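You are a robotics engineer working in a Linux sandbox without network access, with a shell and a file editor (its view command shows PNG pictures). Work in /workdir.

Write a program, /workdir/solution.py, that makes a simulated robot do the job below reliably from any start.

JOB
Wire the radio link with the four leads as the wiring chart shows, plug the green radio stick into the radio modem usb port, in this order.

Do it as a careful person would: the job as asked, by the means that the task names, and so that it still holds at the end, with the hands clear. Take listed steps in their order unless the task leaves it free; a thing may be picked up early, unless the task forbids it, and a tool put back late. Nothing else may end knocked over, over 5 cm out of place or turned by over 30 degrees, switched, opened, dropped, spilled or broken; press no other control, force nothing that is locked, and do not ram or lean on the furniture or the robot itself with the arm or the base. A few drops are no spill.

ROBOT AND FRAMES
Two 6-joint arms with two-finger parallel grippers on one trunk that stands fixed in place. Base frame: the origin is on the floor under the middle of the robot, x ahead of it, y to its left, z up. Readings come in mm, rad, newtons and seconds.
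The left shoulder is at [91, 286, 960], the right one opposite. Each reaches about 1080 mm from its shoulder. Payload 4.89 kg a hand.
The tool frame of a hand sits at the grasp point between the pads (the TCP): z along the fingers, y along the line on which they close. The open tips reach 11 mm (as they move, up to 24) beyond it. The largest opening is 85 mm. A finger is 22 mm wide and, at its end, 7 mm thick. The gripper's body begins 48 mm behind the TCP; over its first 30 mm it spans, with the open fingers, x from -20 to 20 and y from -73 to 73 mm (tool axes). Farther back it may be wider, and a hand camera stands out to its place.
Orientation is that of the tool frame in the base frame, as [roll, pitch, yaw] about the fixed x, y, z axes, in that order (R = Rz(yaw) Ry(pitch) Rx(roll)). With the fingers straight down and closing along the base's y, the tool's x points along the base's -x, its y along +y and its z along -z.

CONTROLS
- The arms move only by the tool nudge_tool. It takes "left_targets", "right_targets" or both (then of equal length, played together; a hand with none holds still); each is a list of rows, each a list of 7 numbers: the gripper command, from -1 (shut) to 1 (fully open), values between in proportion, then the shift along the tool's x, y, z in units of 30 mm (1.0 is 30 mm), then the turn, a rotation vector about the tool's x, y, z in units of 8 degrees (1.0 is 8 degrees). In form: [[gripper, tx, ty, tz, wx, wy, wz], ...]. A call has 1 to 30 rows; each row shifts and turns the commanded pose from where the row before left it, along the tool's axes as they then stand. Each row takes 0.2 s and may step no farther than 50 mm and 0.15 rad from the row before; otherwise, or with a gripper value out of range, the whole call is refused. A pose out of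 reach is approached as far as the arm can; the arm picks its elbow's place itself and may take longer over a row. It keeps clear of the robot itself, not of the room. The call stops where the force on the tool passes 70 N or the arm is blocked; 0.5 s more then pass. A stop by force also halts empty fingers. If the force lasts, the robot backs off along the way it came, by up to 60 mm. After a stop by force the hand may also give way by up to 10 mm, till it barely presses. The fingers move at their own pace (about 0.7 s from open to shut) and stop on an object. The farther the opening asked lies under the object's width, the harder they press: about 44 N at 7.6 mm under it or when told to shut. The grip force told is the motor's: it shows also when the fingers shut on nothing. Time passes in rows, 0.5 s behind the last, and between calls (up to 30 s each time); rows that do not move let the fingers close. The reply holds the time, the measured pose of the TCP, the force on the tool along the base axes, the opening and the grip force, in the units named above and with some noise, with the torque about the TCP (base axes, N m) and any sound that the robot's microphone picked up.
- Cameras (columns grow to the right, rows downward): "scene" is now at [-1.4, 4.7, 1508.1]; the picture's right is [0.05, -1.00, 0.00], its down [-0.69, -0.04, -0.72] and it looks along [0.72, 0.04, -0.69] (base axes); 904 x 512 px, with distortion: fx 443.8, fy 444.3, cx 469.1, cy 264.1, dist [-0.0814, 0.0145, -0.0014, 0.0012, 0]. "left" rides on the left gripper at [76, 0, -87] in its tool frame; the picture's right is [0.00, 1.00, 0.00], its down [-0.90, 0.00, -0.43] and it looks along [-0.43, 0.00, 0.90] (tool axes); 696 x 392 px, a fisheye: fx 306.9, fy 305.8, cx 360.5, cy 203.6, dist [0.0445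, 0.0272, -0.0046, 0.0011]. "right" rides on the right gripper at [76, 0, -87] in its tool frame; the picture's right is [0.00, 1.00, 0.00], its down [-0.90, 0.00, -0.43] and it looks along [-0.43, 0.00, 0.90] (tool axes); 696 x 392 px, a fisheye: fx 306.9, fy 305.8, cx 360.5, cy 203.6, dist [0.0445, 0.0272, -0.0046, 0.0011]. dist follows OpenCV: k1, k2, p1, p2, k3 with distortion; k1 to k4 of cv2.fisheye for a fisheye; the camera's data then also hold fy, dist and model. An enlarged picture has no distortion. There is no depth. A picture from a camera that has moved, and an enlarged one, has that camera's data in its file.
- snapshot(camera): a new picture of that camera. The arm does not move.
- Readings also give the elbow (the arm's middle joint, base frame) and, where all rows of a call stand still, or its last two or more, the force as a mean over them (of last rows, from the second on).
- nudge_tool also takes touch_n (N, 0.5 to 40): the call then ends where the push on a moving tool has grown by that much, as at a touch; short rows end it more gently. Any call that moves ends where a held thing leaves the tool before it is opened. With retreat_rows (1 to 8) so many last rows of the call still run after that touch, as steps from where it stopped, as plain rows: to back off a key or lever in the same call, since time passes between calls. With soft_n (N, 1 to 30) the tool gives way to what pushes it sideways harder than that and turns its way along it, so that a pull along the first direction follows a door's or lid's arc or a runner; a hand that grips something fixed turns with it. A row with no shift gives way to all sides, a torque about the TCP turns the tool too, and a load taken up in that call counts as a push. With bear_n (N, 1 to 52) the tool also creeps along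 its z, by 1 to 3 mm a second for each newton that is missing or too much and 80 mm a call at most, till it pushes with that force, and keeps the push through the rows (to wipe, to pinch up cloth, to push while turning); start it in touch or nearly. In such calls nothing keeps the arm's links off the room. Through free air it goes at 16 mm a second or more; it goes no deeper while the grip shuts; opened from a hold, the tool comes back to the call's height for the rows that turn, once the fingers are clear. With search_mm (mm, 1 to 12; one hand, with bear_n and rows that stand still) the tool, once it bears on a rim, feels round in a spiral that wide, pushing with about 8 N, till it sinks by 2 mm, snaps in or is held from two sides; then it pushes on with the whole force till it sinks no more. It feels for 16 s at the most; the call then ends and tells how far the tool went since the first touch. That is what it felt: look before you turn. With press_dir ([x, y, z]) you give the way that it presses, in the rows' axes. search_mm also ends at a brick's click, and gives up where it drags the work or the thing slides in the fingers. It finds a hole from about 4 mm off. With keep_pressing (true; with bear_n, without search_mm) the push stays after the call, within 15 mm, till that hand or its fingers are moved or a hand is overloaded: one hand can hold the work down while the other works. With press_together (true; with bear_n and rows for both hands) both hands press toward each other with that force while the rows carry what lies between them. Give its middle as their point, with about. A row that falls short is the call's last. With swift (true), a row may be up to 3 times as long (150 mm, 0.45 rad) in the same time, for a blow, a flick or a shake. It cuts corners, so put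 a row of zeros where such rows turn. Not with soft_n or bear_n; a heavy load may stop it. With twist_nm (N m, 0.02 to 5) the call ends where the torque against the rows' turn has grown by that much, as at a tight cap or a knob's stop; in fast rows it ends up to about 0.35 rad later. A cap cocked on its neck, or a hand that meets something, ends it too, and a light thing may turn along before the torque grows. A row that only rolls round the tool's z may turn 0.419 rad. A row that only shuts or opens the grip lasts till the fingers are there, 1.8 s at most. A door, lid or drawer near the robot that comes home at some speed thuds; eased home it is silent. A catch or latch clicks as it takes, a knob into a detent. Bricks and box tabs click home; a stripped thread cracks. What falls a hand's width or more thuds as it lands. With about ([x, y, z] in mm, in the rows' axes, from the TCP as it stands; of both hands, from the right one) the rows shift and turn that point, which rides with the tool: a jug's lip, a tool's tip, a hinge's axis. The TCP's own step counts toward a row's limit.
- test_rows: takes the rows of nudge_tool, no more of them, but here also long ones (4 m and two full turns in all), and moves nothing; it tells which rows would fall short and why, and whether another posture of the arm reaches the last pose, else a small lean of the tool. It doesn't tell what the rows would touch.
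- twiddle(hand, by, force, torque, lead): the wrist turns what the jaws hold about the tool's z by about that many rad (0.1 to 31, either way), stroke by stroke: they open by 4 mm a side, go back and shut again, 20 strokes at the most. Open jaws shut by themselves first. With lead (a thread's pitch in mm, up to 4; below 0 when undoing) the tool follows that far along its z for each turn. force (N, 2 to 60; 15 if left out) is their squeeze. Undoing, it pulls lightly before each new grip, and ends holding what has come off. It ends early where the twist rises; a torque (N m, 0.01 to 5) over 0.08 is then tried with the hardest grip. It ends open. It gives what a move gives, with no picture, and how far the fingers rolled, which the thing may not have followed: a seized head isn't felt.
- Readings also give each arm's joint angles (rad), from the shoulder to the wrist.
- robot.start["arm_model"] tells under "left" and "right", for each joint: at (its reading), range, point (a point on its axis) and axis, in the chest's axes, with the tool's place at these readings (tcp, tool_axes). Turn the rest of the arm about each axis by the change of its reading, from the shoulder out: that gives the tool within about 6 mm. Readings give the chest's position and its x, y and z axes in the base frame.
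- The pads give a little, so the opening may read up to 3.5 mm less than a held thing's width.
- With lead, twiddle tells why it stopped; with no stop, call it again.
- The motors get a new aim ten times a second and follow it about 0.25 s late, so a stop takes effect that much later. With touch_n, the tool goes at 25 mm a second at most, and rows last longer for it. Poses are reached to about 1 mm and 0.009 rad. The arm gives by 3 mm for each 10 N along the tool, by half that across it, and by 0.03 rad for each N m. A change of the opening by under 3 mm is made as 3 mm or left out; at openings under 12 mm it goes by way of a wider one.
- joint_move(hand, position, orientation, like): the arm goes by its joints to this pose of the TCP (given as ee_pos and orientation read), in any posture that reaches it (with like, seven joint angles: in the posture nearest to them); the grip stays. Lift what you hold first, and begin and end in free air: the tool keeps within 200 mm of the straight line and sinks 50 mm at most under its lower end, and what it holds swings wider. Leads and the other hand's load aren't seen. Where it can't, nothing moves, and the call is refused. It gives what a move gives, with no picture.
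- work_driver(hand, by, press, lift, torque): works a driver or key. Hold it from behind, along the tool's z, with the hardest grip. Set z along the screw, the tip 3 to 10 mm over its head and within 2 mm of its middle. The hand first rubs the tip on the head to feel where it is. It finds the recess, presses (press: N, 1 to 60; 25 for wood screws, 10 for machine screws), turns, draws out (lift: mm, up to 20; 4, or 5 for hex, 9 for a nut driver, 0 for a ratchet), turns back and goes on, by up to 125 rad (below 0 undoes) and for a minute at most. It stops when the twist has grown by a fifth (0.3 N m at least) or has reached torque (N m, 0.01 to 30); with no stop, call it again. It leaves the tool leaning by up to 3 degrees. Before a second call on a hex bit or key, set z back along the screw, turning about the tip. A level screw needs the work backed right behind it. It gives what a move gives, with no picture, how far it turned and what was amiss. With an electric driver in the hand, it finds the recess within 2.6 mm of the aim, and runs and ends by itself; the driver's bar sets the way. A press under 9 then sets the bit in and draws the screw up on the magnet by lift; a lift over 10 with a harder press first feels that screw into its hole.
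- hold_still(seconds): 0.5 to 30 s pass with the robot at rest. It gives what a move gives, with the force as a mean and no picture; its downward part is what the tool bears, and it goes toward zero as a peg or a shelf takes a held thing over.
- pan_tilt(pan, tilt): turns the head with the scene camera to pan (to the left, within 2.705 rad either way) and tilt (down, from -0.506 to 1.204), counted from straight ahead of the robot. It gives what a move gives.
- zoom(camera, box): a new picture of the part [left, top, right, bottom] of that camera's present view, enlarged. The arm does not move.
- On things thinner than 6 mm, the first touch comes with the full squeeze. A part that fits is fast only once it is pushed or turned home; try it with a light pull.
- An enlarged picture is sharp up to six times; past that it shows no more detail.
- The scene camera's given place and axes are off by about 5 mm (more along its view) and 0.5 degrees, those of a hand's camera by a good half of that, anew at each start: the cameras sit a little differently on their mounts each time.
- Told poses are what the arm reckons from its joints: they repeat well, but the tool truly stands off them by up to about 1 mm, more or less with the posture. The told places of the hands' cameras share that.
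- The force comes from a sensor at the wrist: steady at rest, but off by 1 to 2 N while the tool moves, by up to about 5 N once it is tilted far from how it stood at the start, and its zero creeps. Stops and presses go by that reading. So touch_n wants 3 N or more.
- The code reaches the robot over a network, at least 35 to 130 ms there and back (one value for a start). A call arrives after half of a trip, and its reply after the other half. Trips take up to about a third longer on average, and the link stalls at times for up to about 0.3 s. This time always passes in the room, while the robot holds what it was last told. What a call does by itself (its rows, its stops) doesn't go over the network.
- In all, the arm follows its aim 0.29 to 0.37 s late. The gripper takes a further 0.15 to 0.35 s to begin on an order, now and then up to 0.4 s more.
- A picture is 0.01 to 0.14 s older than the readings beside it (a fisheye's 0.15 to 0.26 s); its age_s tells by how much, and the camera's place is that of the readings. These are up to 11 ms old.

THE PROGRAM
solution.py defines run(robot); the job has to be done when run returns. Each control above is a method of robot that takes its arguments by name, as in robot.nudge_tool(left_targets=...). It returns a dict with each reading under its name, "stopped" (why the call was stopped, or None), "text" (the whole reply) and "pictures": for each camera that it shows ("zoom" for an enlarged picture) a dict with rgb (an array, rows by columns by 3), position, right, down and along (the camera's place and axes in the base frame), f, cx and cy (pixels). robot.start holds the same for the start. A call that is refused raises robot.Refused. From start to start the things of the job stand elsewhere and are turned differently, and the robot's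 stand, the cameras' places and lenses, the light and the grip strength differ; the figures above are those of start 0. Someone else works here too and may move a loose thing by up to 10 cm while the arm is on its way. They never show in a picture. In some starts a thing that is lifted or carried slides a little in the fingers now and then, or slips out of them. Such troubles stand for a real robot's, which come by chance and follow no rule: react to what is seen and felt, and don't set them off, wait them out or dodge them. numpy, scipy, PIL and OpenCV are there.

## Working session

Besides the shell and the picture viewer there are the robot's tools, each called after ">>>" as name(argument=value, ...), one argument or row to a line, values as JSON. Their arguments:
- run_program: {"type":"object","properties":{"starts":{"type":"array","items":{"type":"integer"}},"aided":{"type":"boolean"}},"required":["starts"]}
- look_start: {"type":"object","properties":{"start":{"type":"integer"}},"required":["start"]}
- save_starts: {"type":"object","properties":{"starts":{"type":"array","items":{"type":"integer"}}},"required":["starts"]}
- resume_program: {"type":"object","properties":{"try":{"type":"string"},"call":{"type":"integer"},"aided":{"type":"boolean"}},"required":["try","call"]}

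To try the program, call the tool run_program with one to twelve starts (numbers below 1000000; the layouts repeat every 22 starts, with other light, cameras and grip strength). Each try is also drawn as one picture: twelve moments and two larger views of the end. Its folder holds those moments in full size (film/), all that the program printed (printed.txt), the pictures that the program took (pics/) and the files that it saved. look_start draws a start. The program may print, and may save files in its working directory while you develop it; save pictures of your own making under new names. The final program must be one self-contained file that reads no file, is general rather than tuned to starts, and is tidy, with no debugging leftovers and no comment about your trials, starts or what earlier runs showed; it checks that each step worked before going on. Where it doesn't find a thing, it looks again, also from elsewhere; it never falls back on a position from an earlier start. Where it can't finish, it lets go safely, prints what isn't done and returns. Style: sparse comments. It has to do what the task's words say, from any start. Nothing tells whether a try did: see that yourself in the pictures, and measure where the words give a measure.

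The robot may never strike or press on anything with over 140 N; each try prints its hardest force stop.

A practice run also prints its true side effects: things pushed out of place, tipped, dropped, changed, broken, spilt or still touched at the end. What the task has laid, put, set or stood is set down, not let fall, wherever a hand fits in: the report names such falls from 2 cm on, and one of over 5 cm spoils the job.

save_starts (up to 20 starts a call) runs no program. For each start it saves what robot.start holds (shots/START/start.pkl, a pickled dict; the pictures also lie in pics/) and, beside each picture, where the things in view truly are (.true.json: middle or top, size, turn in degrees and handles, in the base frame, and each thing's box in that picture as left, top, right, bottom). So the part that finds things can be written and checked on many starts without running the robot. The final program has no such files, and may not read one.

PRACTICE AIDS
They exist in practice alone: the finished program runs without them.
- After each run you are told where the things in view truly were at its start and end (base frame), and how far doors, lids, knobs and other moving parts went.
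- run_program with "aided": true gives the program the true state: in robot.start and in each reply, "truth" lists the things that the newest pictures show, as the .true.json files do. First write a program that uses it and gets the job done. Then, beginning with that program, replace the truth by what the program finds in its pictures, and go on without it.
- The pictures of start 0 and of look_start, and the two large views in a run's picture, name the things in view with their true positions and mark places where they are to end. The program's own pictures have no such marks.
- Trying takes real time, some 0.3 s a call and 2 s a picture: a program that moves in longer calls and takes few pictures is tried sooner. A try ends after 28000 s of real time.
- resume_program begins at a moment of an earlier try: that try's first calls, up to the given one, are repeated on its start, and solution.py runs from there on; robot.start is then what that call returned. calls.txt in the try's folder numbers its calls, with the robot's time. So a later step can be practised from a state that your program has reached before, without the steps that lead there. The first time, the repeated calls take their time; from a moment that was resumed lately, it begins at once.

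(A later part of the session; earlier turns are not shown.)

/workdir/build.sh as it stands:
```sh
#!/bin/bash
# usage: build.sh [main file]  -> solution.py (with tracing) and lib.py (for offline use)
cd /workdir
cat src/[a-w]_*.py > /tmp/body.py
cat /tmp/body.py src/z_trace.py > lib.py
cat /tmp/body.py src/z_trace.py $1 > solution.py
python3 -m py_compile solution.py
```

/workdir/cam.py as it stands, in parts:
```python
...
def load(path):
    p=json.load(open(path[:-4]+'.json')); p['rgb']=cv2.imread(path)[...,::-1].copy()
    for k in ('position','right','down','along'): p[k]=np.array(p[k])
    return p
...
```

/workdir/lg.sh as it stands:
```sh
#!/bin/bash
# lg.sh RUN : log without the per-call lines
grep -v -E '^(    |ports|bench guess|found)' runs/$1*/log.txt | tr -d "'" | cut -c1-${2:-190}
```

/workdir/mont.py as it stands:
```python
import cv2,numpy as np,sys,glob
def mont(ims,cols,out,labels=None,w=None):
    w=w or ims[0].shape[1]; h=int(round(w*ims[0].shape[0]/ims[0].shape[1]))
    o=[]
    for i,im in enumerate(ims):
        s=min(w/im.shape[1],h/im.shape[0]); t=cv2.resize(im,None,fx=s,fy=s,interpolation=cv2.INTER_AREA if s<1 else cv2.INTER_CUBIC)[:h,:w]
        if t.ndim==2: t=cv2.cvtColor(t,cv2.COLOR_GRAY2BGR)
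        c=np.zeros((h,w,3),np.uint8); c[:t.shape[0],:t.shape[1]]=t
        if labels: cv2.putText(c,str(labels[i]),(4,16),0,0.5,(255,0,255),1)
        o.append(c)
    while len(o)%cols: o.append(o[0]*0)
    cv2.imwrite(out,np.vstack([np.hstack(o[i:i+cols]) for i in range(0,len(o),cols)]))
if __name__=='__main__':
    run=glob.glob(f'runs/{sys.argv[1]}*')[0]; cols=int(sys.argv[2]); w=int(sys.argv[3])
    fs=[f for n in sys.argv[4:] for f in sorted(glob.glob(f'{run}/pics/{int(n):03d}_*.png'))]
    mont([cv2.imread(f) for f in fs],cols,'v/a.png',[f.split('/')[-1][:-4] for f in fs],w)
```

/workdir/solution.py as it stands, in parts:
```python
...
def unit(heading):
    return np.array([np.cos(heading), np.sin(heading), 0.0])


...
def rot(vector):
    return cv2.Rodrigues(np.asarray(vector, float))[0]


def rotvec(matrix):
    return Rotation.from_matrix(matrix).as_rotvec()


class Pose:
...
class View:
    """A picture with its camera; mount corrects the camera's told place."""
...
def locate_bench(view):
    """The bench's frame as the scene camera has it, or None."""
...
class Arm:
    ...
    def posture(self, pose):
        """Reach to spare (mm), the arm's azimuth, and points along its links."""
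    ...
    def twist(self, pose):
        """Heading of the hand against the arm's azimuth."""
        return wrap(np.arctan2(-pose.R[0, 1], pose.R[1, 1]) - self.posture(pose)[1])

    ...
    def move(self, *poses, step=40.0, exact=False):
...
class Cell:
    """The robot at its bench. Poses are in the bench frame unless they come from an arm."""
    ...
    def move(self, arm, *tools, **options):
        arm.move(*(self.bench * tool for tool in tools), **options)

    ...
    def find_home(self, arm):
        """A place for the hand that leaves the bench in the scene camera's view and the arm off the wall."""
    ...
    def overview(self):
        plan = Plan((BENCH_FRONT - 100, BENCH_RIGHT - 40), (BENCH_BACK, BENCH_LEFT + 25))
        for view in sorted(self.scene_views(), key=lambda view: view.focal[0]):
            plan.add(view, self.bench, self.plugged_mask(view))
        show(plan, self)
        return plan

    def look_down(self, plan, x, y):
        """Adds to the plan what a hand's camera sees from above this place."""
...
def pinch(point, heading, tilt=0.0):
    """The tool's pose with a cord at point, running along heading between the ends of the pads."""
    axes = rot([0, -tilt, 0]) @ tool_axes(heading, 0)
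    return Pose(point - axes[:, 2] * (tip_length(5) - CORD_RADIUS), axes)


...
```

```bash
cd /workdir && cat src/i_job.py src/z_trace.py; cat ov.py; cat t_plan.py; ls; ls runs
```

```text
WIRING = {"black": ("24V", "DC"), "yellow": ("LAN", "2"), "blue": ("3", "NET"), "red": ("TRIG", "IN")}
STICK_PORT = "USB"
BENCH_SPOTS = [(-170, y) for y in (380, 200, 20, -170)]
STICK_SPOTS = [(40, 470), (130, 440), (-120, 430), (130, 300)] + BENCH_SPOTS
LEANS = np.radians([16, 24, 8, 32, 40])


class Job:
    def __init__(self, robot):
        self.cell = Cell(robot)
        self.hands = [Hand(self.cell, arm) for arm in self.cell.arms.values()]
        self.wiring = WIRING
        self.laid_home = dict.fromkeys(LEADS, 0)
        self.misses = dict.fromkeys(SHAPES, 0)
        self.slots = {}

    def open_ports(self, colour):
        return [port for port in self.wiring[colour] if port not in self.cell.plugged]

    def find(self, plan, colour, count, spots):
        """The loose plugs of a colour; looks from nearer by if the plan shows too few."""
        for spot in [*spots, None]:
            found = [plug for fit, plug in plan.find(colour, count) if fit > 0.48]
            if len(found) == count:
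                trace("found", colour, *[np.r_[p.p[:2], np.degrees(p.heading)] for p in found])
                return found
            if spot:
                self.cell.look_down(plan, *spot)
        raise Trouble(f"a {colour} plug is nowhere to be seen")

    def loops(self):
        return np.concatenate([np.zeros((0, 3))] + [loop_discs(self.wiring[c]) for c in LEADS if not self.open_ports(c)])

    def taking(self, colour, plug, port, opening):
        """A hand and a grip with room and reach for the whole way, or None."""
        cell, way = self.cell, [plug, *carrying(colour, plug, port), seat(colour, port)]
        hands = sorted(self.hands, key=lambda hand: -cell.reach(hand.arm, way[-1] * grip_of(colour, LEANS[0]).inv()))
        for lean, hand in itertools.product(LEANS, hands):
            grip = grip_of(colour, lean)
            tools = [pose * grip.inv() for pose in way]
            if cell.allows(hand.arm, tools[:3], opening, 7) and cell.allows(hand.arm, tools[3:], NARROW, 2):
                trace("taking", colour, port, hand.arm.side, np.degrees(lean), opening)
                return hand, grip
        return None

    def plug_in(self, colour, plug, port, discs):
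        """Takes the plug to the port; where the hand has no room for that, draws the plug into the open."""
        opening = OPEN if colour == "green" or finger_room(discs, plug.p, plug.heading, OPEN) > 3 else NARROW
        for _ in range(3):
            taking = self.taking(colour, plug, port, opening)
            if taking is None:
                return self.draw_out(colour, plug, port)
            hand, grip = taking
            hand.arm.opening = opening
            guess, plug = plug, hand.hover_over(colour, plug, grip)
            if np.linalg.norm(plug.p - guess.p) < 8 and abs(wrap(plug.heading - guess.heading)) < 0.25:
                hand.plug_in(colour, plug, grip, port)
                hand.inspect(port)
                return None
        raise Trouble(f"the {colour} plug is seen differently each time")

    def draw_out(self, colour, plug, port):
        cell, (x, y) = self.cell, plug.p[:2]
        if x > -45:
            lane = ROW_LEFT + 66 if y > ROW_LEFT - 150 else ROW_RIGHT - 40
            places = [(x, lane), (-50, lane), (-110, lane - 20 * np.sign(lane))] if x > -10 or y > ROW_LEFT else [(-110, y)]
        else:
            places = [(-130, y + np.clip(PORTS[port][0][1] - y, -100, 100))]
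        places = np.array(places, float)
        line = resample(np.r_[[[x, y]], places], 20)
        for lean, heading, hand in itertools.product(np.radians([0, 8, 16, 24, 32]), np.radians([0, 90, -90, 45, -45]), self.hands):
            axes = tool_axes(heading, 0)
            axes = rot([0, -lean, 0]) @ axes
            lowest = corners((-11, -7.5, tip_length(0)), (11, 7.5, tip_length(0))) @ axes.T
            lowest = lowest[lowest[:, 2] < lowest[:, 2].min() + 0.1].mean(0)
            tools = [Pose(np.r_[point, 2 * SHAPES[colour].half[2]] - lowest, axes) for point in line]
            if cell.allows(hand.arm, tools + [tools[0].shifted(UP * HOVER)], 0, 5):
                trace("draw out", colour, hand.arm.side, np.degrees([lean, heading]), places)
                return hand.slide(colour, plug, tools[0].inv() * plug, places)
        raise Trouble(f"no hand can get at the {colour} plug")

    def free_slots(self, hand, flip, side):
        key = hand.arm.side, flip, 20 * np.ceil(side / 20 - 0.5), bool(self.cell.plugged)
        if key not in self.slots:
            self.slots[key] = [s for s in SLOTS if cord_path(self.cell, hand.arm, laying(self.cell, s, key[2] + 10), flip - np.pi / 2)]
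        return self.slots[key]

    def lifts(self, lead, discs):
        """The ways of lifting a lead, one for each hand and each way round of it."""
        found, pinches = [], lead.pinches(discs)
        for hand, flip in itertools.product(self.hands, (0, np.pi)):
            for point, heading, side in pinches[:24:3]:
                lift = cord_path(self.cell, hand.arm, lifting(self.cell, lead, point, side), heading + flip)
                if lift:
                    found.append((side, hand, flip, point, heading + flip, lift))
                    break
        return sorted(found, key=lambda f: f[0])

    def sort(self, plan, leads, fixed):
        """Moves one lead if they don't all lie in front of their ports yet; tells whether it did."""
        middles = {c: np.mean([PORTS[port][0][1] for port in self.wiring[c]]) for c in LEADS}
        homes = dict(zip(sorted(LEADS, key=middles.get), np.linspace(min(middles.values()) - 8, max(middles.values()) + 8, 4)))
        covers = []
        for a, b in itertools.combinations(leads.values(), 2):
            balance = b.hidden_by(plan, a) - a.hidden_by(plan, b)
            if a.touching(b).any():
                trace("touch", a.colour, b.colour, b.hidden_by(plan, a), a.hidden_by(plan, b))
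            if abs(balance) > 1:
                covers.append((a.colour, b.colour) if balance > 0 else (b.colour, a.colour))

        def others(colour, without=()):
            return np.concatenate([fixed] + [lead.discs for c, lead in leads.items() if c != colour and c not in without])

        ready = [c for c, lead in leads.items() if self.laid_home[c] > 2 or not self.misses[c] > 1
                 and lead.ready(homes[c], others(c)) and not any(c in pair for pair in covers)]
        trace("covers", covers, "ready", ready, {c: np.round(l.span).tolist() for c, l in leads.items()})
        if len(ready) == len(leads):
            return False
        lifts = {c: self.lifts(lead, others(c, [top for top, under in covers if under == c])) for c, lead in leads.items()}
        slots = {c: {s for side, hand, flip, *_ in lifts[c] for s in self.free_slots(hand, flip, side)} for c in leads}
        ranges = [self.free_slots(hand, flip, CORD_LENGTH / 2) for hand in self.hands for flip in (0, np.pi)]
        slots.update({slot: {s for one in ranges if slot in one for s in one} for slot in SLOTS})
        near = fixed[fixed[:, 0] < -85]
        blocked = [(y - radius, y + radius) for _, y, radius in near]
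        spans = {c: np.clip(lead.span, homes[c] - 70, homes[c] + 70) if c in ready else lead.span for c, lead in leads.items()}
        moves = sorting(spans, covers, homes, ready, slots, blocked) or gathering(spans, covers, ready, slots, blocked)
        trace("moves", moves, {c: len(lifts[c]) for c in leads})
        if not moves:
            raise Trouble("no lead can be lifted")
        colour, slot = moves[0]
        side, hand, flip, point, heading, lift = next(f for f in lifts[colour] if slot in self.free_slots(f[1], f[2], f[0]))
        lay = cord_path(self.cell, hand.arm, laying(self.cell, slot, side), flip - np.pi / 2)
        trace("transfer", colour, slot, hand.arm.side, point, side)
        if lay is None:
            raise Trouble(f"the {colour} lead can't be laid down within reach")
        hand.transfer(colour, point, heading, lift, lay)
        self.laid_home[colour] += abs(slot - homes[colour]) <= HOME_SLACK
        self.misses[colour] = 0
        return True

    def wire_step(self):
        plan = self.cell.overview()
        plugs = {c: self.find(plan, c, len(self.open_ports(c)), BENCH_SPOTS) for c in LEADS if self.open_ports(c)}
        leads = {c: Lead(plan, c, found) for c, found in plugs.items() if len(found) == 2}
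        stick = [plug_discs("green", plug) for fit, plug in plan.find("green", 1) if fit > 0.48]
        fixed = np.concatenate([self.loops(), *stick])
        draw(plan, leads)
        if len(leads) == len(plugs) and self.sort(plan, leads, fixed):
            return
        colour = min(plugs, key=lambda c: len(plugs[c]))
        plug = max(plugs[colour], key=lambda plug: plug.p[1])
        discs = np.concatenate([fixed] + [lead.discs for c, lead in leads.items() if c != colour])
        self.misses[colour] += 1
        self.plug_in(colour, plug, self.open_ports(colour)[0], discs)
        self.misses[colour] = 0

    def stick_step(self):
        plan = self.cell.overview()
        self.plug_in("green", self.find(plan, "green", 1, STICK_SPOTS)[0], STICK_PORT, self.loops())

    def missing(self):
        wanted = [(colour, port) for colour in LEADS for port in self.wiring[colour]] + [("green", STICK_PORT)]
        return [(colour, port) for colour, port in wanted if port not in self.cell.plugged]

    def work(self):
        self.cell.survey()
        setbacks = 0
        for _ in range(40):
            if not self.missing():
                break
            try:
                self.stick_step() if self.missing()[0][0] == "green" else self.wire_step()
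            except Trouble as trouble:
                print("Trying again:", trouble)
                trace("TROUBLE", trouble)
                for hand in self.hands:
                    hand.give_up()
                setbacks += 1
                if setbacks > 4:
                    break
        for arm in self.cell.arms.values():
            self.cell.go_home(arm)


def run(robot):
    job = Job(robot)
    try:
        job.work()
    except (Trouble, robot.Refused) as trouble:
        print("Stopped:", trouble)
    for colour, port in job.missing():
        print(f"Not done: {colour} plug into {port}")
    job.cell.overview()  # DEBUG


import os as _os
_LOG = [None]
def _fmt(a):
    if isinstance(a, (float, np.floating)): return f"{a:.2f}"
    if isinstance(a, np.ndarray): return "[" + " ".join(f"{v:.1f}" for v in a.ravel()) + "]"
    return str(a)
def trace(*a):
    line = " ".join(map(_fmt, a))
    if _os.environ.get("OFFLINE"):
        if _os.environ["OFFLINE"] == "1": print(line)
        return
    if _LOG[0] is None: _LOG[0] = open("log.txt", "w")
    print(line, file=_LOG[0], flush=True)
_TRUTH = []
def keep(reply):
    _TRUTH[:] = reply.get("truth") or []
def true_plugs(cell, colour):
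    out = []
    for t in _TRUTH:
        if t["name"].startswith(colour) and ("plug" in t["name"] or "stick" in t["name"]) and "yaw" in t:
            sh = SHAPES[colour]; h = np.radians(t["yaw"] + 90)
            out.append(cell.bench.inv() * Pose.level(np.array(t["centre"]) - unit(h) * (sh.tip + sh.end) / 2, h))
    return out
_N = [0]
def show(plan, cell):
    if _os.environ.get("OFFLINE"): return
    import pickle
    _N[0] += 1
    im = np.zeros(plan.source.shape + (3,), np.uint8)
    for view in plan.views:
        v, ok = view.sample(cell.bench(plan.points + UP * 4)); im[ok] = v[ok]
    cv2.imwrite(f"over{_N[0]:02d}.jpg", im[::-1, ::-1, ::-1][int(plan.low[0]+len(im)-(170 if len(plan.views)>3 else 70)):])
    pickle.dump((cell.bench.p, cell.bench.heading, cell.mounts, getattr(cell, "plugged", None)), open(f"over{_N[0]:02d}.pkl", "wb"))
    trace("overview", _N[0])
def draw(plan, leads):
    if _os.environ.get("OFFLINE"): return
    f = f"over{_N[0]:02d}.jpg"; im = cv2.imread(f)
    top = plan.low[0] + im.shape[0] - 1; left = plan.low[1] + im.shape[1] - 1
    for lead in leads.values():
        for x, y, r in lead.discs[::2]: cv2.circle(im, (int(left - y), int(top - x)), 1, (255, 255, 255), -1)
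    cv2.imwrite(f.replace("over", "seen"), im)
import sys,glob,cv2
from mont import mont
run=glob.glob(f'runs/{sys.argv[1]}*')[0]
fs=sorted(glob.glob(run+"/over*.jpg"))
if len(sys.argv)>2: fs=[f for f in fs if int(f[-6:-4]) in map(int,sys.argv[2:])]
import os; fs=[f.replace("over","seen") if os.path.exists(f.replace("over","seen")) and os.environ.get("S") else f for f in fs]
n=len(fs); cols=2 if n<=4 else 3 if n<=12 else 4
mont([cv2.imread(f) for f in fs],cols,'v/a.png',[f[-6:-4] for f in fs],{2:800,3:600,4:470}[cols])
import os,sys,time,pickle; os.environ['OFFLINE']='0'
import lib; from lib import *
from mont import mont
B=pickle.load(open('benches.pkl','rb'))
class Fake:
    def __init__(s,k): s.start=pickle.load(open(f'shots/{k}/start.pkl','rb'))
log=[]
lib.trace=lambda *a: log.append(" ".join(map(lib._fmt,a)))
Hand.transfer=lambda *a: None; Hand.plug_in=lambda *a: None; Hand.slide=lambda *a: None; Hand.inspect=lambda *a: True; Hand.hover_over=lambda s,c,p,g: p
Cell.look_down=lambda *a: None
for k in map(int,sys.argv[1:]) if sys.argv[1:] else range(22):
    r=Fake(k); job=Job(r); c=job.cell; c.bench=Pose.level(B[k][0],B[k][1])
    v=View(r.start['pictures']['scene']); v.pose=Pose(B[k][2],B[k][3])
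    plan=Plan((-380,-375),(200,560)); plan.add(v,c.bench,np.zeros(v.rgb.shape[:2],np.uint8))
    c.overview=lambda: plan
    log.clear(); t=time.time()
    try: job.wire_step()
    except Trouble as e: log.append('TROUBLE '+str(e))
    try: job.stick_step()
    except Trouble as e: log.append('TROUBLE '+str(e))
    print(k,round(time.time()-t,1),*[l.replace("'","") for l in log if not l.startswith(('found','touch'))],sep='\n   ')
__pycache__
benches.pkl
build.sh
cam.py
lg.sh
lib.py
mont.py
old
ov.py
pics
runs
shots
solution.py
src
start0
t2.py
t_ba.py
t_ba2.py
t_close.py
t_find.py
t_fit.py
t_guess.py
t_lay.py
t_over.py
t_plan.py
t_shape.py
v
003_start7
004_start7
005_start7
006_start13
006_start20
006_start7
006_start9
007_start13
007_start3
007_start8
007_start9
008_start13
009_start2
009_start7
010_start7
011_start4
011_start7
012_start7
013_start7
014_start15
014_start4
014_start7
014_start9
```

```bash
cd /workdir && ./lg.sh 014_start7 170 | tail -90; ls runs/014_start7 runs/014_start7/pics | head -60
```

```text
fit blue 1.00 [-0.4 0.4 0.6] [0.1 0.5 -0.2]
fit blue 1.00 [-0.0 0.6 0.2] [0.1 0.4 -0.4]
slide 0.05 [0.4 0.0 -0.4] [0.0 -0.1 0.0]
fit blue 1.00 [-0.0 0.4 0.5] [0.0 -0.0 -0.3]
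slide 0.22 [0.4 0.0 -0.1] [0.0 -0.5 0.0]
pushed True [0.5 -0.7 1.6] the left tool went since the first touch: [11.1, -0.7, 1.7]
fit blue 1.00 [0.2 0.2 1.4] [0.2 0.3 0.1]
overview 13
taking blue NET right 16.00 38.00
fit blue 1.00 [1.7 1.0 0.1] [-0.1 0.0 5.3]
staged 18.00 0.00
shut 16.10 37.00
fit blue 1.00 [-0.5 0.1 0.7] [-0.0 -0.0 0.2]
fit blue 1.00 [0.4 0.1 0.3] [0.0 -0.0 -0.0]
slide 0.21 [0.9 0.0 -0.4] [0.0 0.0 0.0]
fit blue 1.00 [0.4 0.0 0.4] [-0.0 -0.5 0.1]
slide 0.31 [0.9 0.0 -0.4] [0.0 -0.5 0.0]
pushed True [0.3 0.6 1.5] the right tool went since the first touch: [10.7, 0.0, 1.6]
fit blue 1.00 [0.4 0.7 1.9] [-0.4 0.4 -0.0]
overview 14
covers [] ready [red] {red: [-215.0, -93.0]}
taking red TRIG right 16.00 28.00
fit red 1.00 [2.0 0.2 -0.2] [0.5 0.4 -3.7]
staged 18.00 0.00
shut 16.10 37.10
fit red 1.00 [0.6 0.1 0.2] [0.0 -0.4 -0.2]
fit red 1.00 [0.8 0.0 0.6] [-0.1 -0.4 -0.1]
slide 0.40 [0.2 0.0 0.4] [0.0 0.1 0.0]
fit red 1.00 [0.9 0.2 0.5] [-0.1 -0.8 -0.1]
slide 0.38 [0.3 0.0 0.3] [0.0 -0.4 0.0]
pushed False [-1.1 0.7 0.6] the right tool went since the first touch: [11.1, 0.1, 1.4]
pushed again True [1.6 1.1 -0.7]
TROUBLE the right hand did not get where it was sent
overview 15
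taking red IN right 16.00 38.00
fit red 1.00 [1.4 1.7 -0.5] [0.3 0.7 -0.3]
staged 18.00 0.10
shut 16.10 36.90
fit red 1.00 [0.5 -0.0 0.1] [-0.1 -0.5 -0.1]
fit red 1.00 [0.9 0.2 0.1] [0.0 0.6 -0.2]
slide 0.30 [0.4 0.0 0.0] [0.0 1.1 0.0]
fit red 1.00 [1.0 0.0 0.1] [-0.0 0.7 -0.1]
slide 0.29 [0.5 0.0 -0.1] [0.0 1.1 0.0]
pushed True [-0.2 1.7 1.1] the right tool went since the first touch: [11.6, 0.2, 1.5]
fit red 1.00 [1.0 1.6 -0.5] [-0.1 0.2 0.2]
overview 16
draw out green left [0.0 0.0] [-9.0 476.5 -50.0 476.5 -110.0 456.5]
fit green 1.00 [0.8 -0.7 -0.8] [-0.2 -0.1 3.9]
tips -0.74
overview 17
draw out green left [0.0 0.0] [-9.0 476.5 -50.0 476.5 -110.0 456.5]
fit green 1.00 [0.1 -1.3 -1.2] [-0.1 -0.4 3.2]
tips -1.04
overview 18
draw out green left [0.0 0.0] [-10.0 476.5 -50.0 476.5 -110.0 456.5]
fit green 1.00 [1.3 -1.2 -1.1] [0.0 -0.5 2.8]
tips -0.74
overview 19
draw out green left [0.0 0.0] [-10.0 476.5 -50.0 476.5 -110.0 456.5]
fit green 1.00 [0.9 -1.5 -1.2] [-0.2 -0.5 2.7]
tips -1.04
overview 20
draw out green left [0.0 0.0] [-10.0 476.5 -50.0 476.5 -110.0 456.5]
fit green 1.00 [0.8 -0.6 -0.4] [0.9 -0.0 2.1]
tips -0.94
overview 21
draw out green left [0.0 0.0] [-10.0 476.5 -50.0 476.5 -110.0 456.5]
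fit green 1.00 [0.5 -0.9 -0.6] [1.2 0.2 1.6]
tips -0.94
overview 22
draw out green left [0.0 0.0] [-10.0 476.5 -50.0 476.5 -110.0 456.5]
fit green 1.00 [0.1 -1.4 -0.9] [1.2 0.3 1.2]
tips -1.14
overview 23
draw out green left [0.0 0.0] [-11.0 476.5 -50.0 476.5 -110.0 456.5]
fit green 1.00 [0.9 -0.8 -0.4] [1.3 0.2 0.0]
tips -0.94
overview 24
taking green USB left 8.00 38.00
fit green 1.00 [1.1 -0.9 -1.7] [-0.2 -0.4 -1.6]
staged 22.00 0.00
shut 20.00 37.50
fit green 1.00 [-0.3 0.4 -0.8] [-0.0 0.3 -0.2]
fit green 1.00 [0.0 0.3 -1.0] [-0.0 0.2 -0.2]
slide 0.04 [0.3 0.0 -0.3] [0.0 -0.2 0.0]
fit green 1.00 [-0.3 0.2 -0.9] [0.1 0.3 -0.4]
slide 0.11 [-0.0 0.0 -0.1] [0.0 -0.1 0.0]
pushed True [2.0 -1.0 1.2] the left tool went since the first touch: [8.6, -0.5, 1.2]
fit green 1.00 [1.2 -0.0 -0.8] [0.2 1.0 0.1]
overview 25
runs/014_start7:
calls.txt
film
film.png
log.txt
over01.jpg
over01.pkl
over02.jpg
over02.pkl
over03.jpg
over03.pkl
over04.jpg
over04.pkl
over05.jpg
over05.pkl
over06.jpg
over06.pkl
over07.jpg
over07.pkl
over08.jpg
over08.pkl
over09.jpg
over09.pkl
over10.jpg
over10.pkl
over11.jpg
over11.pkl
over12.jpg
over12.pkl
over13.jpg
over13.pkl
over14.jpg
over14.pkl
over15.jpg
over15.pkl
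over16.jpg
over16.pkl
over17.jpg
over17.pkl
over18.jpg
over18.pkl
over19.jpg
over19.pkl
over20.jpg
over20.pkl
over21.jpg
over21.pkl
over22.jpg
over22.pkl
over23.jpg
over23.pkl
over24.jpg
over24.pkl
over25.jpg
over25.pkl
pics
printed.txt
seen01.jpg
seen02.jpg
seen03.jpg
```

```bash
cd /workdir && cat shots/7/pics/000_scene.true.json | python3 -c "
import json,sys
d=json.load(sys.stdin)
for t in (d if isinstance(d,list) else d.get('things',d)): print(t)
" | cut -c1-260
```

```text
{'name': 'blue network lead', 'centre': [719.0, 354.0, 743.0], 'corners': [[676.0, 308.0, 742.0], [807.0, 316.0, 747.0], [790.0, 419.0, 747.0], [676.0, 395.0, 742.0]], 'top_z': 747.0, 'box': [326, 270, 371, 312]}
{'name': 'blue network plug', 'centre': [815.0, 423.0, 747.0], 'size': [16.0, 15.0, 55.0], 'yaw': -81.0, 'tilt': 90, 'foot_top_z': [740.0, 755.0], 'box': [329, 259, 338, 272]}
{'name': 'blue network plug', 'centre': [832.0, 320.0, 747.0], 'size': [16.0, 15.0, 55.0], 'yaw': -81.0, 'tilt': 90, 'foot_top_z': [740.0, 755.0], 'box': [367, 257, 374, 270]}
{'name': 'red trigger lead', 'centre': [716.0, 227.0, 743.0], 'corners': [[787.0, 161.0, 747.0], [805.0, 263.0, 747.0], [686.0, 275.0, 742.0], [662.0, 198.0, 742.0]], 'top_z': 747.0, 'box': [373, 271, 425, 315]}
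{'name': 'red trigger plug', 'centre': [831.0, 259.0, 747.0], 'size': [16.0, 15.0, 56.0], 'yaw': -100.0, 'tilt': 90, 'foot_top_z': [740.0, 755.0], 'box': [387, 258, 396, 273]}
{'name': 'red trigger plug', 'centre': [812.0, 156.0, 747.0], 'size': [16.0, 15.0, 56.0], 'yaw': -100.0, 'tilt': 90, 'foot_top_z': [740.0, 755.0], 'box': [422, 264, 431, 277]}
{'name': 'black power lead', 'centre': [701.0, 38.0, 743.0], 'corners': [[757.0, -41.0, 747.0], [796.0, 56.0, 747.0], [666.0, 87.0, 742.0], [643.0, 27.0, 742.0]], 'top_z': 747.0, 'box': [445, 276, 498, 323]}
{'name': 'black power plug', 'centre': [818.0, 47.0, 747.0], 'size': [16.0, 15.0, 52.0], 'yaw': -112.0, 'tilt': 90, 'foot_top_z': [740.0, 755.0], 'box': [462, 265, 471, 277]}
{'name': 'black power plug', 'centre': [779.0, -50.0, 747.0], 'size': [16.0, 15.0, 52.0], 'yaw': -112.0, 'tilt': 90, 'foot_top_z': [740.0, 755.0], 'box': [497, 276, 506, 290]}
{'name': 'yellow network lead', 'centre': [690.0, -214.0, 743.0], 'corners': [[663.0, -266.0, 742.0], [786.0, -227.0, 747.0], [742.0, -133.0, 747.0], [630.0, -211.0, 742.0]], 'top_z': 747.0, 'box': [533, 284, 590, 333]}
{'name': 'yellow network plug', 'centre': [765.0, -122.0, 747.0], 'size': [16.0, 15.0, 55.0], 'yaw': -65.0, 'tilt': 90, 'foot_top_z': [740.0, 755.0], 'box': [523, 280, 535, 295]}
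{'name': 'yellow network plug', 'centre': [809.0, -217.0, 747.0], 'size': [16.0, 15.0, 55.0], 'yaw': -65.0, 'tilt': 90, 'foot_top_z': [740.0, 755.0], 'box': [555, 270, 568, 285]}
{'name': 'green radio stick', 'centre': [876.0, 482.0, 748.0], 'size': [20.0, 16.0, 79.0], 'yaw': -96.0, 'tilt': 90, 'foot_top_z': [740.0, 756.0], 'box': [313, 243, 328, 260]}
{'name': 'yellow cleaning cloth', 'centre': [819.0, 708.0, 851.0], 'corners': [[695.0, 576.0, 851.0], [954.0, 586.0, 852.0], [948.0, 849.0, 851.0], [688.0, 839.0, 851.0]], 'top_z': 853.0, 'own_corners': [[948.0, 849.0, 851.0], [688.0, 839.0, 851.0], [695.0, 57
```

```bash
cd /workdir && grep -n -A14 "draw out" runs/014_start7/log.txt | head -50 | cut -c1-200; python3 ov.py 014_start7 16 17 24 25
```

```text
422:draw out green left [0.0 0.0] [-9.0 476.5 -50.0 476.5 -110.0 456.5]
423-    left 16 t 751.60 [887.3 482.1 825.0] F [-1.0 -0.7 0.7] gap 0.00 
424-fit green 1.00 [0.8 -0.7 -0.8] [-0.2 -0.1 3.9]
425-    left 1 t 752.90 [888.1 481.8 789.7] F [-0.5 0.3 1.2] gap 0.00 
426-    left 4 t 754.50 [888.3 481.7 780.1] F [-0.7 -0.5 2.6] gap 0.00 stopped in row 4 (left hand): the force on the tool changed by as much as was asked; the commanded pose now li
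427-tips -0.74
428-    left 13 t 757.90 [787.3 456.4 772.1] F [-0.3 0.0 0.7] gap 0.00 
429-    left 4 t 759.60 [786.5 455.9 816.7] F [-0.8 0.2 0.3] gap 0.00 
430-    left 14 t 763.20 [446.9 489.9 1129.6] F [-0.5 0.0 0.5] gap 0.00 
431-overview 17
432-found green [-9.0 482.0 -10.0]
433:draw out green left [0.0 0.0] [-9.0 476.5 -50.0 476.5 -110.0 456.5]
434-    left 16 t 773.40 [886.3 482.7 825.0] F [-0.8 0.2 1.1] gap 0.00 
435-fit green 1.00 [0.1 -1.3 -1.2] [-0.1 -0.4 3.2]
436-    left 1 t 774.90 [886.4 481.2 790.9] F [-0.3 0.0 0.9] gap 0.00 
437-    left 4 t 776.50 [886.5 481.5 779.8] F [-0.5 -0.3 1.9] gap 0.00 stopped in row 4 (left hand): the force on the tool changed by as much as was asked; the commanded pose now li
438-tips -1.04
439-    left 13 t 780.00 [785.2 457.4 772.1] F [-0.1 0.0 1.6] gap 0.00 
440-    left 4 t 781.60 [785.1 457.3 816.9] F [-0.7 -0.5 1.1] gap 0.00 
441-    left 14 t 785.20 [447.6 488.9 1130.3] F [-0.2 0.5 0.8] gap 0.00 
442-overview 18
443-found green [-10.0 482.0 -10.0]
444:draw out green left [0.0 0.0] [-10.0 476.5 -50.0 476.5 -110.0 456.5]
445-    left 16 t 796.00 [885.2 481.9 825.1] F [-0.7 -0.3 1.5] gap 0.00 
446-fit green 1.00 [1.3 -1.2 -1.1] [0.0 -0.5 2.8]
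447-    left 1 t 797.30 [886.3 480.6 790.5] F [-0.7 -0.2 1.6] gap 0.00 
448-    left 4 t 799.00 [886.3 480.9 780.1] F [-0.5 -0.6 1.9] gap 0.00 stopped in row 4 (left hand): the force on the tool changed by as much as was asked; the commanded pose now li
449-tips -0.74
450-    left 12 t 802.20 [785.2 456.3 771.7] F [0.2 0.6 0.8] gap 0.00 
451-    left 4 t 803.80 [785.2 456.2 816.4] F [-0.6 -0.5 0.1] gap 0.00 
452-    left 14 t 807.40 [446.8 488.5 1129.5] F [0.2 -0.1 0.8] gap 0.00 
453-overview 19
454-found green [-10.0 482.0 -10.0]
455:draw out green left [0.0 0.0] [-10.0 476.5 -50.0 476.5 -110.0 456.5]
456-    left 16 t 818.10 [885.0 482.4 824.9] F [-1.4 -0.6 1.2] gap 0.00 
457-fit green 1.00 [0.9 -1.5 -1.2] [-0.2 -0.5 2.7]
458-    left 1 t 819.40 [884.8 480.4 789.8] F [-0.4 -0.6 1.2] gap 0.00 
459-    left 4 t 821.00 [886.0 480.8 779.8] F [-0.6 -0.3 2.4] gap 0.00 stopped in row 4 (left hand): the force on the tool changed by as much as was asked; the commanded pose now li
460-tips -1.04
461-    left 13 t 824.50 [784.9 456.3 767.6] F [0.1 -0.2 0.8] gap 0.00 
462-    left 4 t 826.10 [784.7 456.3 812.0] F [-0.8 -0.5 0.8] gap 0.00 
463-    left 14 t 829.70 [447.5 486.9 1129.4] F [-0.3 -0.1 1.2] gap 0.00 
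464-overview 20
465-found green [-10.0 481.0 -10.0]
466:draw out green left [0.0 0.0] [-10.0 476.5 -50.0 476.5 -110.0 456.5]
467-    left 16 t 840.60 [884.5 481.8 825.0] F [-0.5 -0.6 0.7] gap 0.00 
468-fit green 1.00 [0.8 -0.6 -0.4] [0.9 -0.0 2.1]
469-    left 1 t 841.90 [885.9 481.0 789.9] F [-0.4 0.6 0.9] gap 0.00 
470-    left 4 t 843.50 [885.9 481.0 779.9] F [-1.0 -0.9 1.9] gap 0.00 stopped in row 4 (left hand): the force on the tool changed by as much as was asked; the commanded pose now li
471-tips -0.94
```

View /workdir/v/a.png

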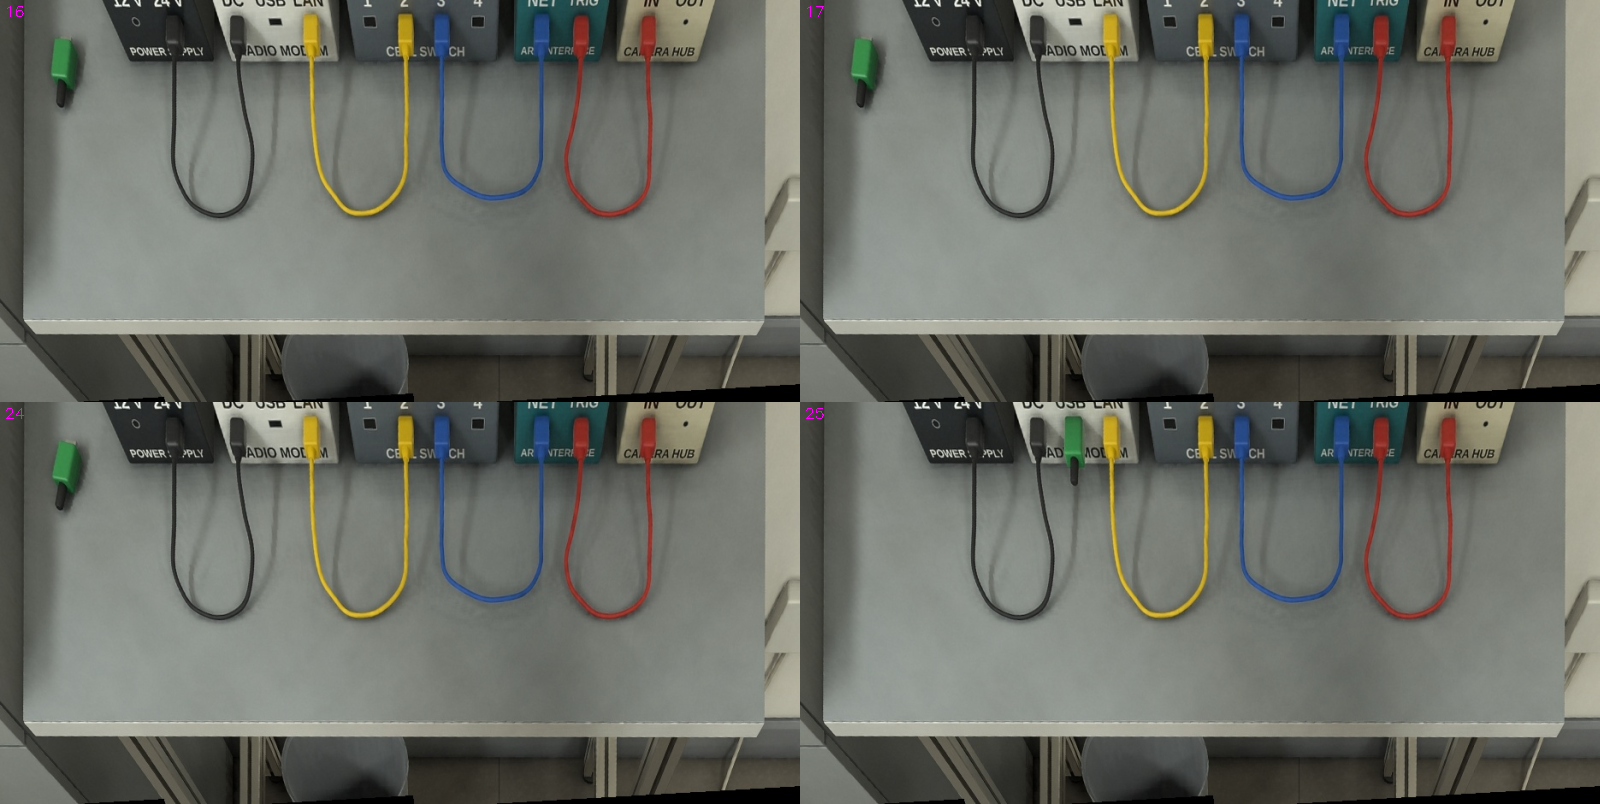

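View /workdir/runs/014_start7/film.png

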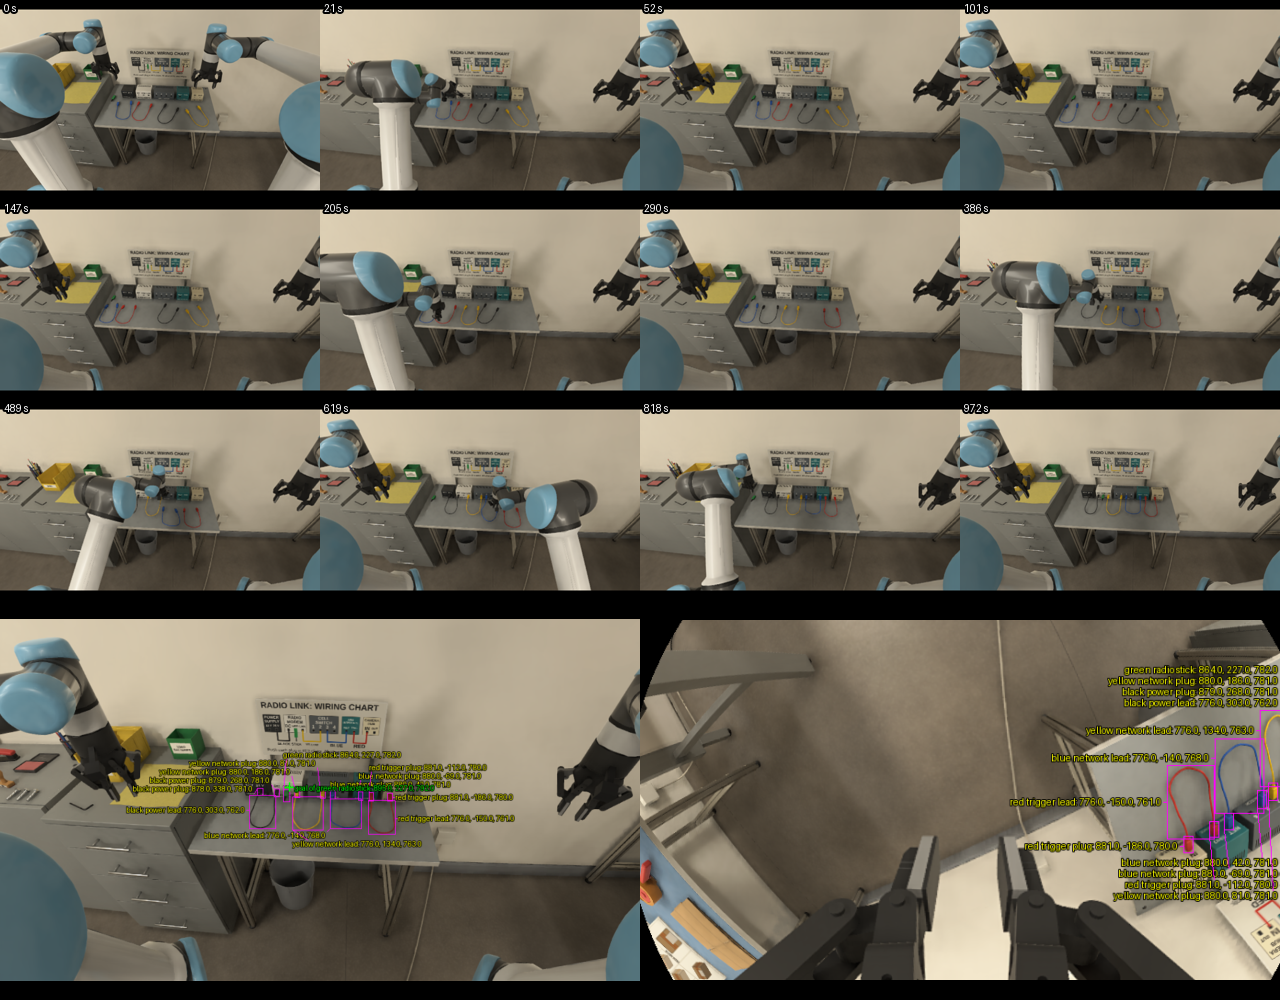

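```bash
cd /workdir && tail -32 runs/014_start9/log.txt | cut -c1-260; tail -12 runs/014_start9/calls.txt | cut -c1-300; python3 -c "
import pickle
s=pickle.load(open('shots/9/start.pkl','rb'))
m=s['arm_model']['left']
for k in m: print(k,m[k])
"
```

```text
    left 20 t 200.30 [764.1 389.7 998.3] F [-0.3 -0.1 -0.7] gap 2.90 
    left 1 t 201.20 [769.4 377.3 997.8] F [-0.9 0.0 -0.5] gap 2.90 
    left 28 t 207.40 [652.4 493.9 768.6] F [-0.9 0.6 0.3] gap 2.90 
    left 1 t 208.90 [652.9 493.4 768.3] F [-0.8 0.7 0.0] gap 13.90 
    left 4 t 210.30 [640.2 507.1 808.9] F [-0.6 0.8 -0.8] gap 13.90 
    left 11 t 213.20 [448.5 488.4 1130.4] F [-0.2 0.0 -0.1] gap 13.90 
overview 5
found black [-153.0 375.0 -20.0] [-117.0 261.0 0.0]
found yellow [-74.0 -134.0 -10.0] [-90.0 -237.0 -10.0]
found blue [-111.0 431.0 10.0] [-121.0 512.0 -10.0]
found red [-51.0 135.0 10.0] [-70.0 238.0 10.0]
covers [] ready ['black'] {'black': [247.0, 388.0], 'yellow': [-247.0, -119.0], 'blue': [411.0, 523.0], 'red': [113.0, 248.0]}
moves [('red', -30), ('yellow', 150), ('red', -160), ('blue', 0)] {'black': 2, 'yellow': 4, 'blue': 2, 'red': 2}
transfer red -30 left [-224.0 158.7 2.4] 170.00
    left 24 t 224.50 [587.4 344.8 811.2] F [-0.3 -0.2 0.1] gap 20.00 
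cord red 0.92 0.50 0.10
    left 2 t 225.90 [587.7 344.9 777.9] F [-0.3 -0.2 0.2] gap 20.00 
    left 4 t 227.60 [587.4 344.9 764.4] F [-0.5 0.0 0.6] gap 20.00 stopped in row 4 (left hand): the force on the tool changed by as much as was asked; the commanded pose now li
tips -1.84
    left 1 t 229.10 [587.4 344.9 764.5] F [-0.5 -0.2 0.1] gap 3.50 
pinched 3.50 41.00
    left 20 t 242.80 [722.5 250.1 998.2] F [-0.2 0.0 -1.3] gap 3.20 
    left 9 t 245.30 [529.4 137.3 998.2] F [0.5 -0.1 -0.8] gap 3.20 
    left 28 t 250.80 [419.8 245.9 821.8] F [-0.6 0.4 0.3] gap 2.90 
    left 4 t 251.60 [420.0 245.8 820.9] F [-0.7 0.5 0.4] gap 2.90 
TROUBLE the left hand did not get where it was sent
    left 5 t 253.30 [418.7 245.0 823.3] F [-0.3 0.4 0.4] gap 2.30 
    left 1 t 254.40 [419.8 245.3 823.4] F [-0.5 0.5 -0.2] gap 13.60 
    left 4 t 255.20 [418.6 245.6 824.3] F [-0.2 0.4 -0.3] gap 13.60 
    left 3 t 256.10 [418.6 245.9 826.3] F [-0.3 0.7 -0.6] gap 13.60 
    left 26 t 257.20 [418.4 249.1 835.1] F [-0.5 0.0 -0.8] gap 13.60 
    left 23 t 258.10 [418.5 249.1 835.0] F [-0.6 0.2 -0.9] gap 13.60 
91 227.6 s nudge_tool
92 229.1 s nudge_tool
93 242.8 s nudge_tool
94 245.3 s nudge_tool
95 250.8 s nudge_tool
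96 251.6 s nudge_tool
97 253.3 s nudge_tool
98 254.4 s nudge_tool
99 255.2 s nudge_tool
100 256.1 s nudge_tool
101 257.2 s nudge_tool
102 258.1 s nudge_tool
at [-0.429, 0.08552, 0.0, 1.60204, 1.68826, 1.57062, -0.42778]
range [[-2.96706, 2.96706], [-1.65806, 1.95477], [0.0, 0.0], [0.03491, 2.86234], [-1.15192, 4.76475], [-2.96706, 2.96706], [-3.05433, 3.05433]]
point [[60.0, 420.0, 0.0], [117.4, 294.5, 0.0], [117.4, 294.5, 0.0], [95.9, 428.7, 423.4], [450.0, 590.6, 377.8], [502.8, 475.1, 377.8], [593.8, 516.8, 277.9]]
axis [[0.0, 0.0, -1.0], [-0.4159, 0.9094, 0.0], [0.0, 0.0, 0.0], [-0.4159, 0.9094, 0.0], [0.4159, -0.9094, 0.0], [0.9094, 0.4159, 0.0008], [-0.0008, -0.0002, 1.0]]
slides [False, False, False, False, False, False, False]
tcp [593.9, 516.8, 135.9]
tool_axes [[-1.0, -0.0011, -0.0008], [-0.0011, 1.0, 0.0002], [0.0008, 0.0002, -1.0]]
```

View /workdir/runs/014_start9/film.png

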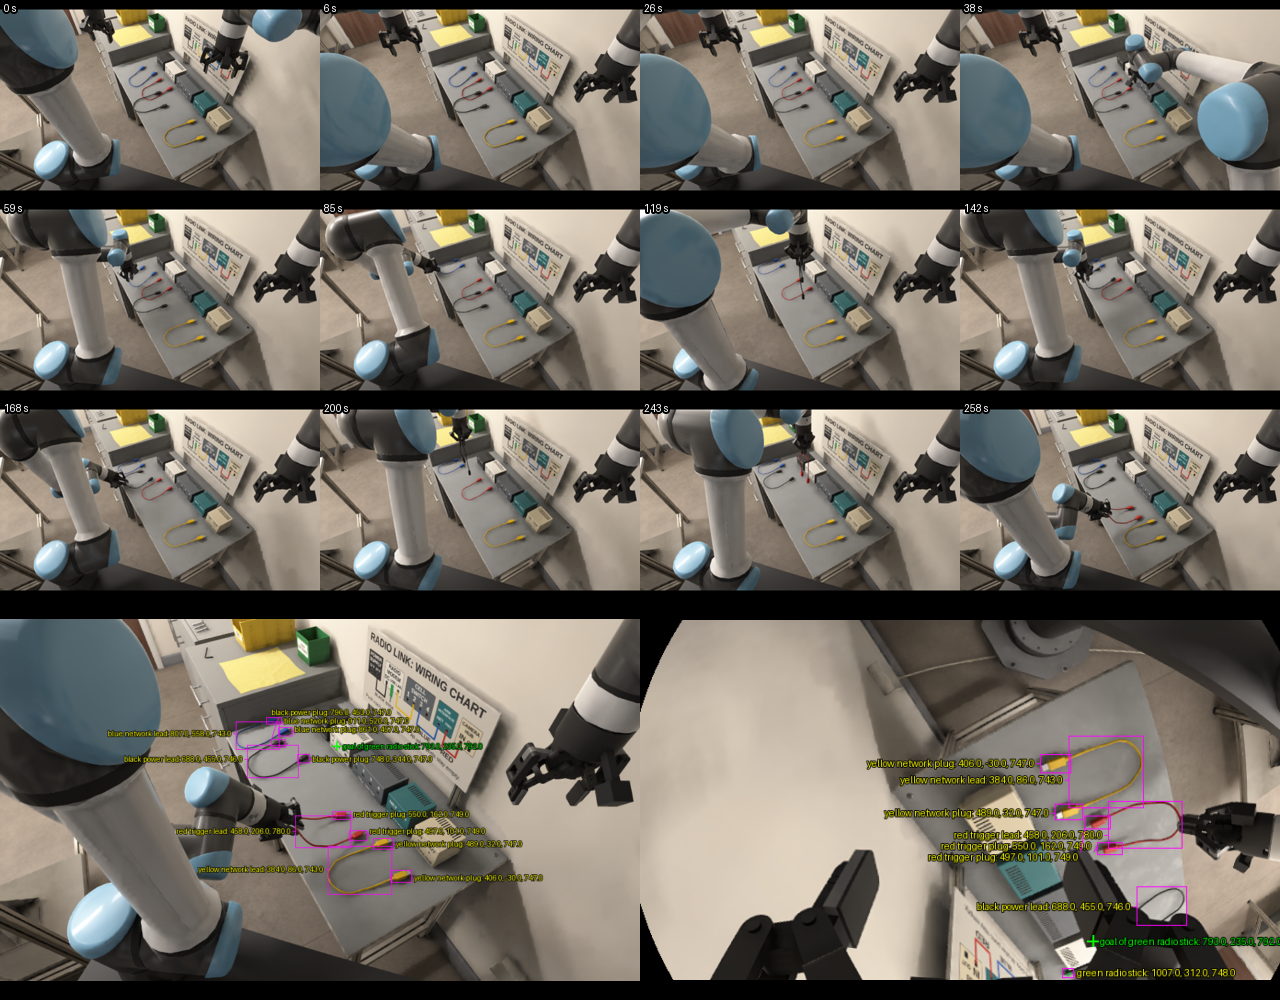

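```bash
cd /workdir && cp solution.py old/solution_014.py && cat > src/x_rows.py <<'EOF'

def run(robot):
    import pickle
    cell = Cell(robot)
    cell.bench = locate_bench(View(cell.pictures["scene"]))
    cell.homes = {side: cell.find_home(arm) for side, arm in cell.arms.items()}
    for side, arm in cell.arms.items():
        arm.move(cell.homes[side])
    out = []
    rng = np.random.default_rng(int(abs(robot.start["left_ee_pos"][0])))
    for side, arm in cell.arms.items():
        n = 0
        while n < 110:
            tilt = rng.uniform(0, 0.8)
            tool = pinch(np.array([rng.uniform(-300, -100), rng.uniform(-260, 460), rng.choice([10, 60, 150])]), rng.choice([-1, 1]) * np.pi / 2, tilt)
            goal = cell.bench * tool
            spare, az, pts = arm.posture(goal)
            span = np.linalg.norm(pts[3] - arm.base)
            if not (span < 330 or 770 < span < 830) or abs(arm.twist(goal)) > 2.9:
                if rng.random() < 0.001: n += 1
                continue
            n += 1
            at = arm.pose
            mid = Pose((at.p + goal.p) / 2 + 60 * unit(az), at.R @ rot(rotvec(at.R.T @ goal.R) / 2))
            rows = []
            for leg in (mid, goal):
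                rows.append([0.0, *map(float, np.r_[at.R.T @ (leg.p - at.p) / 30, rotvec(at.R.T @ leg.R) / np.radians(8)])])
                at = leg
            r = robot.test_rows(**{side + "_targets": rows})
            out.append((side, goal.p, goal.R, span, arm.twist(goal), r["text"]))
    pickle.dump(out, open("rows.pkl", "wb"))
    arm = cell.arms["left"]
    plan = cell.overview()
    cell.look_down(plan, 60, 440)
EOF
./build.sh src/x_rows.py
```

```text
(no output)
```

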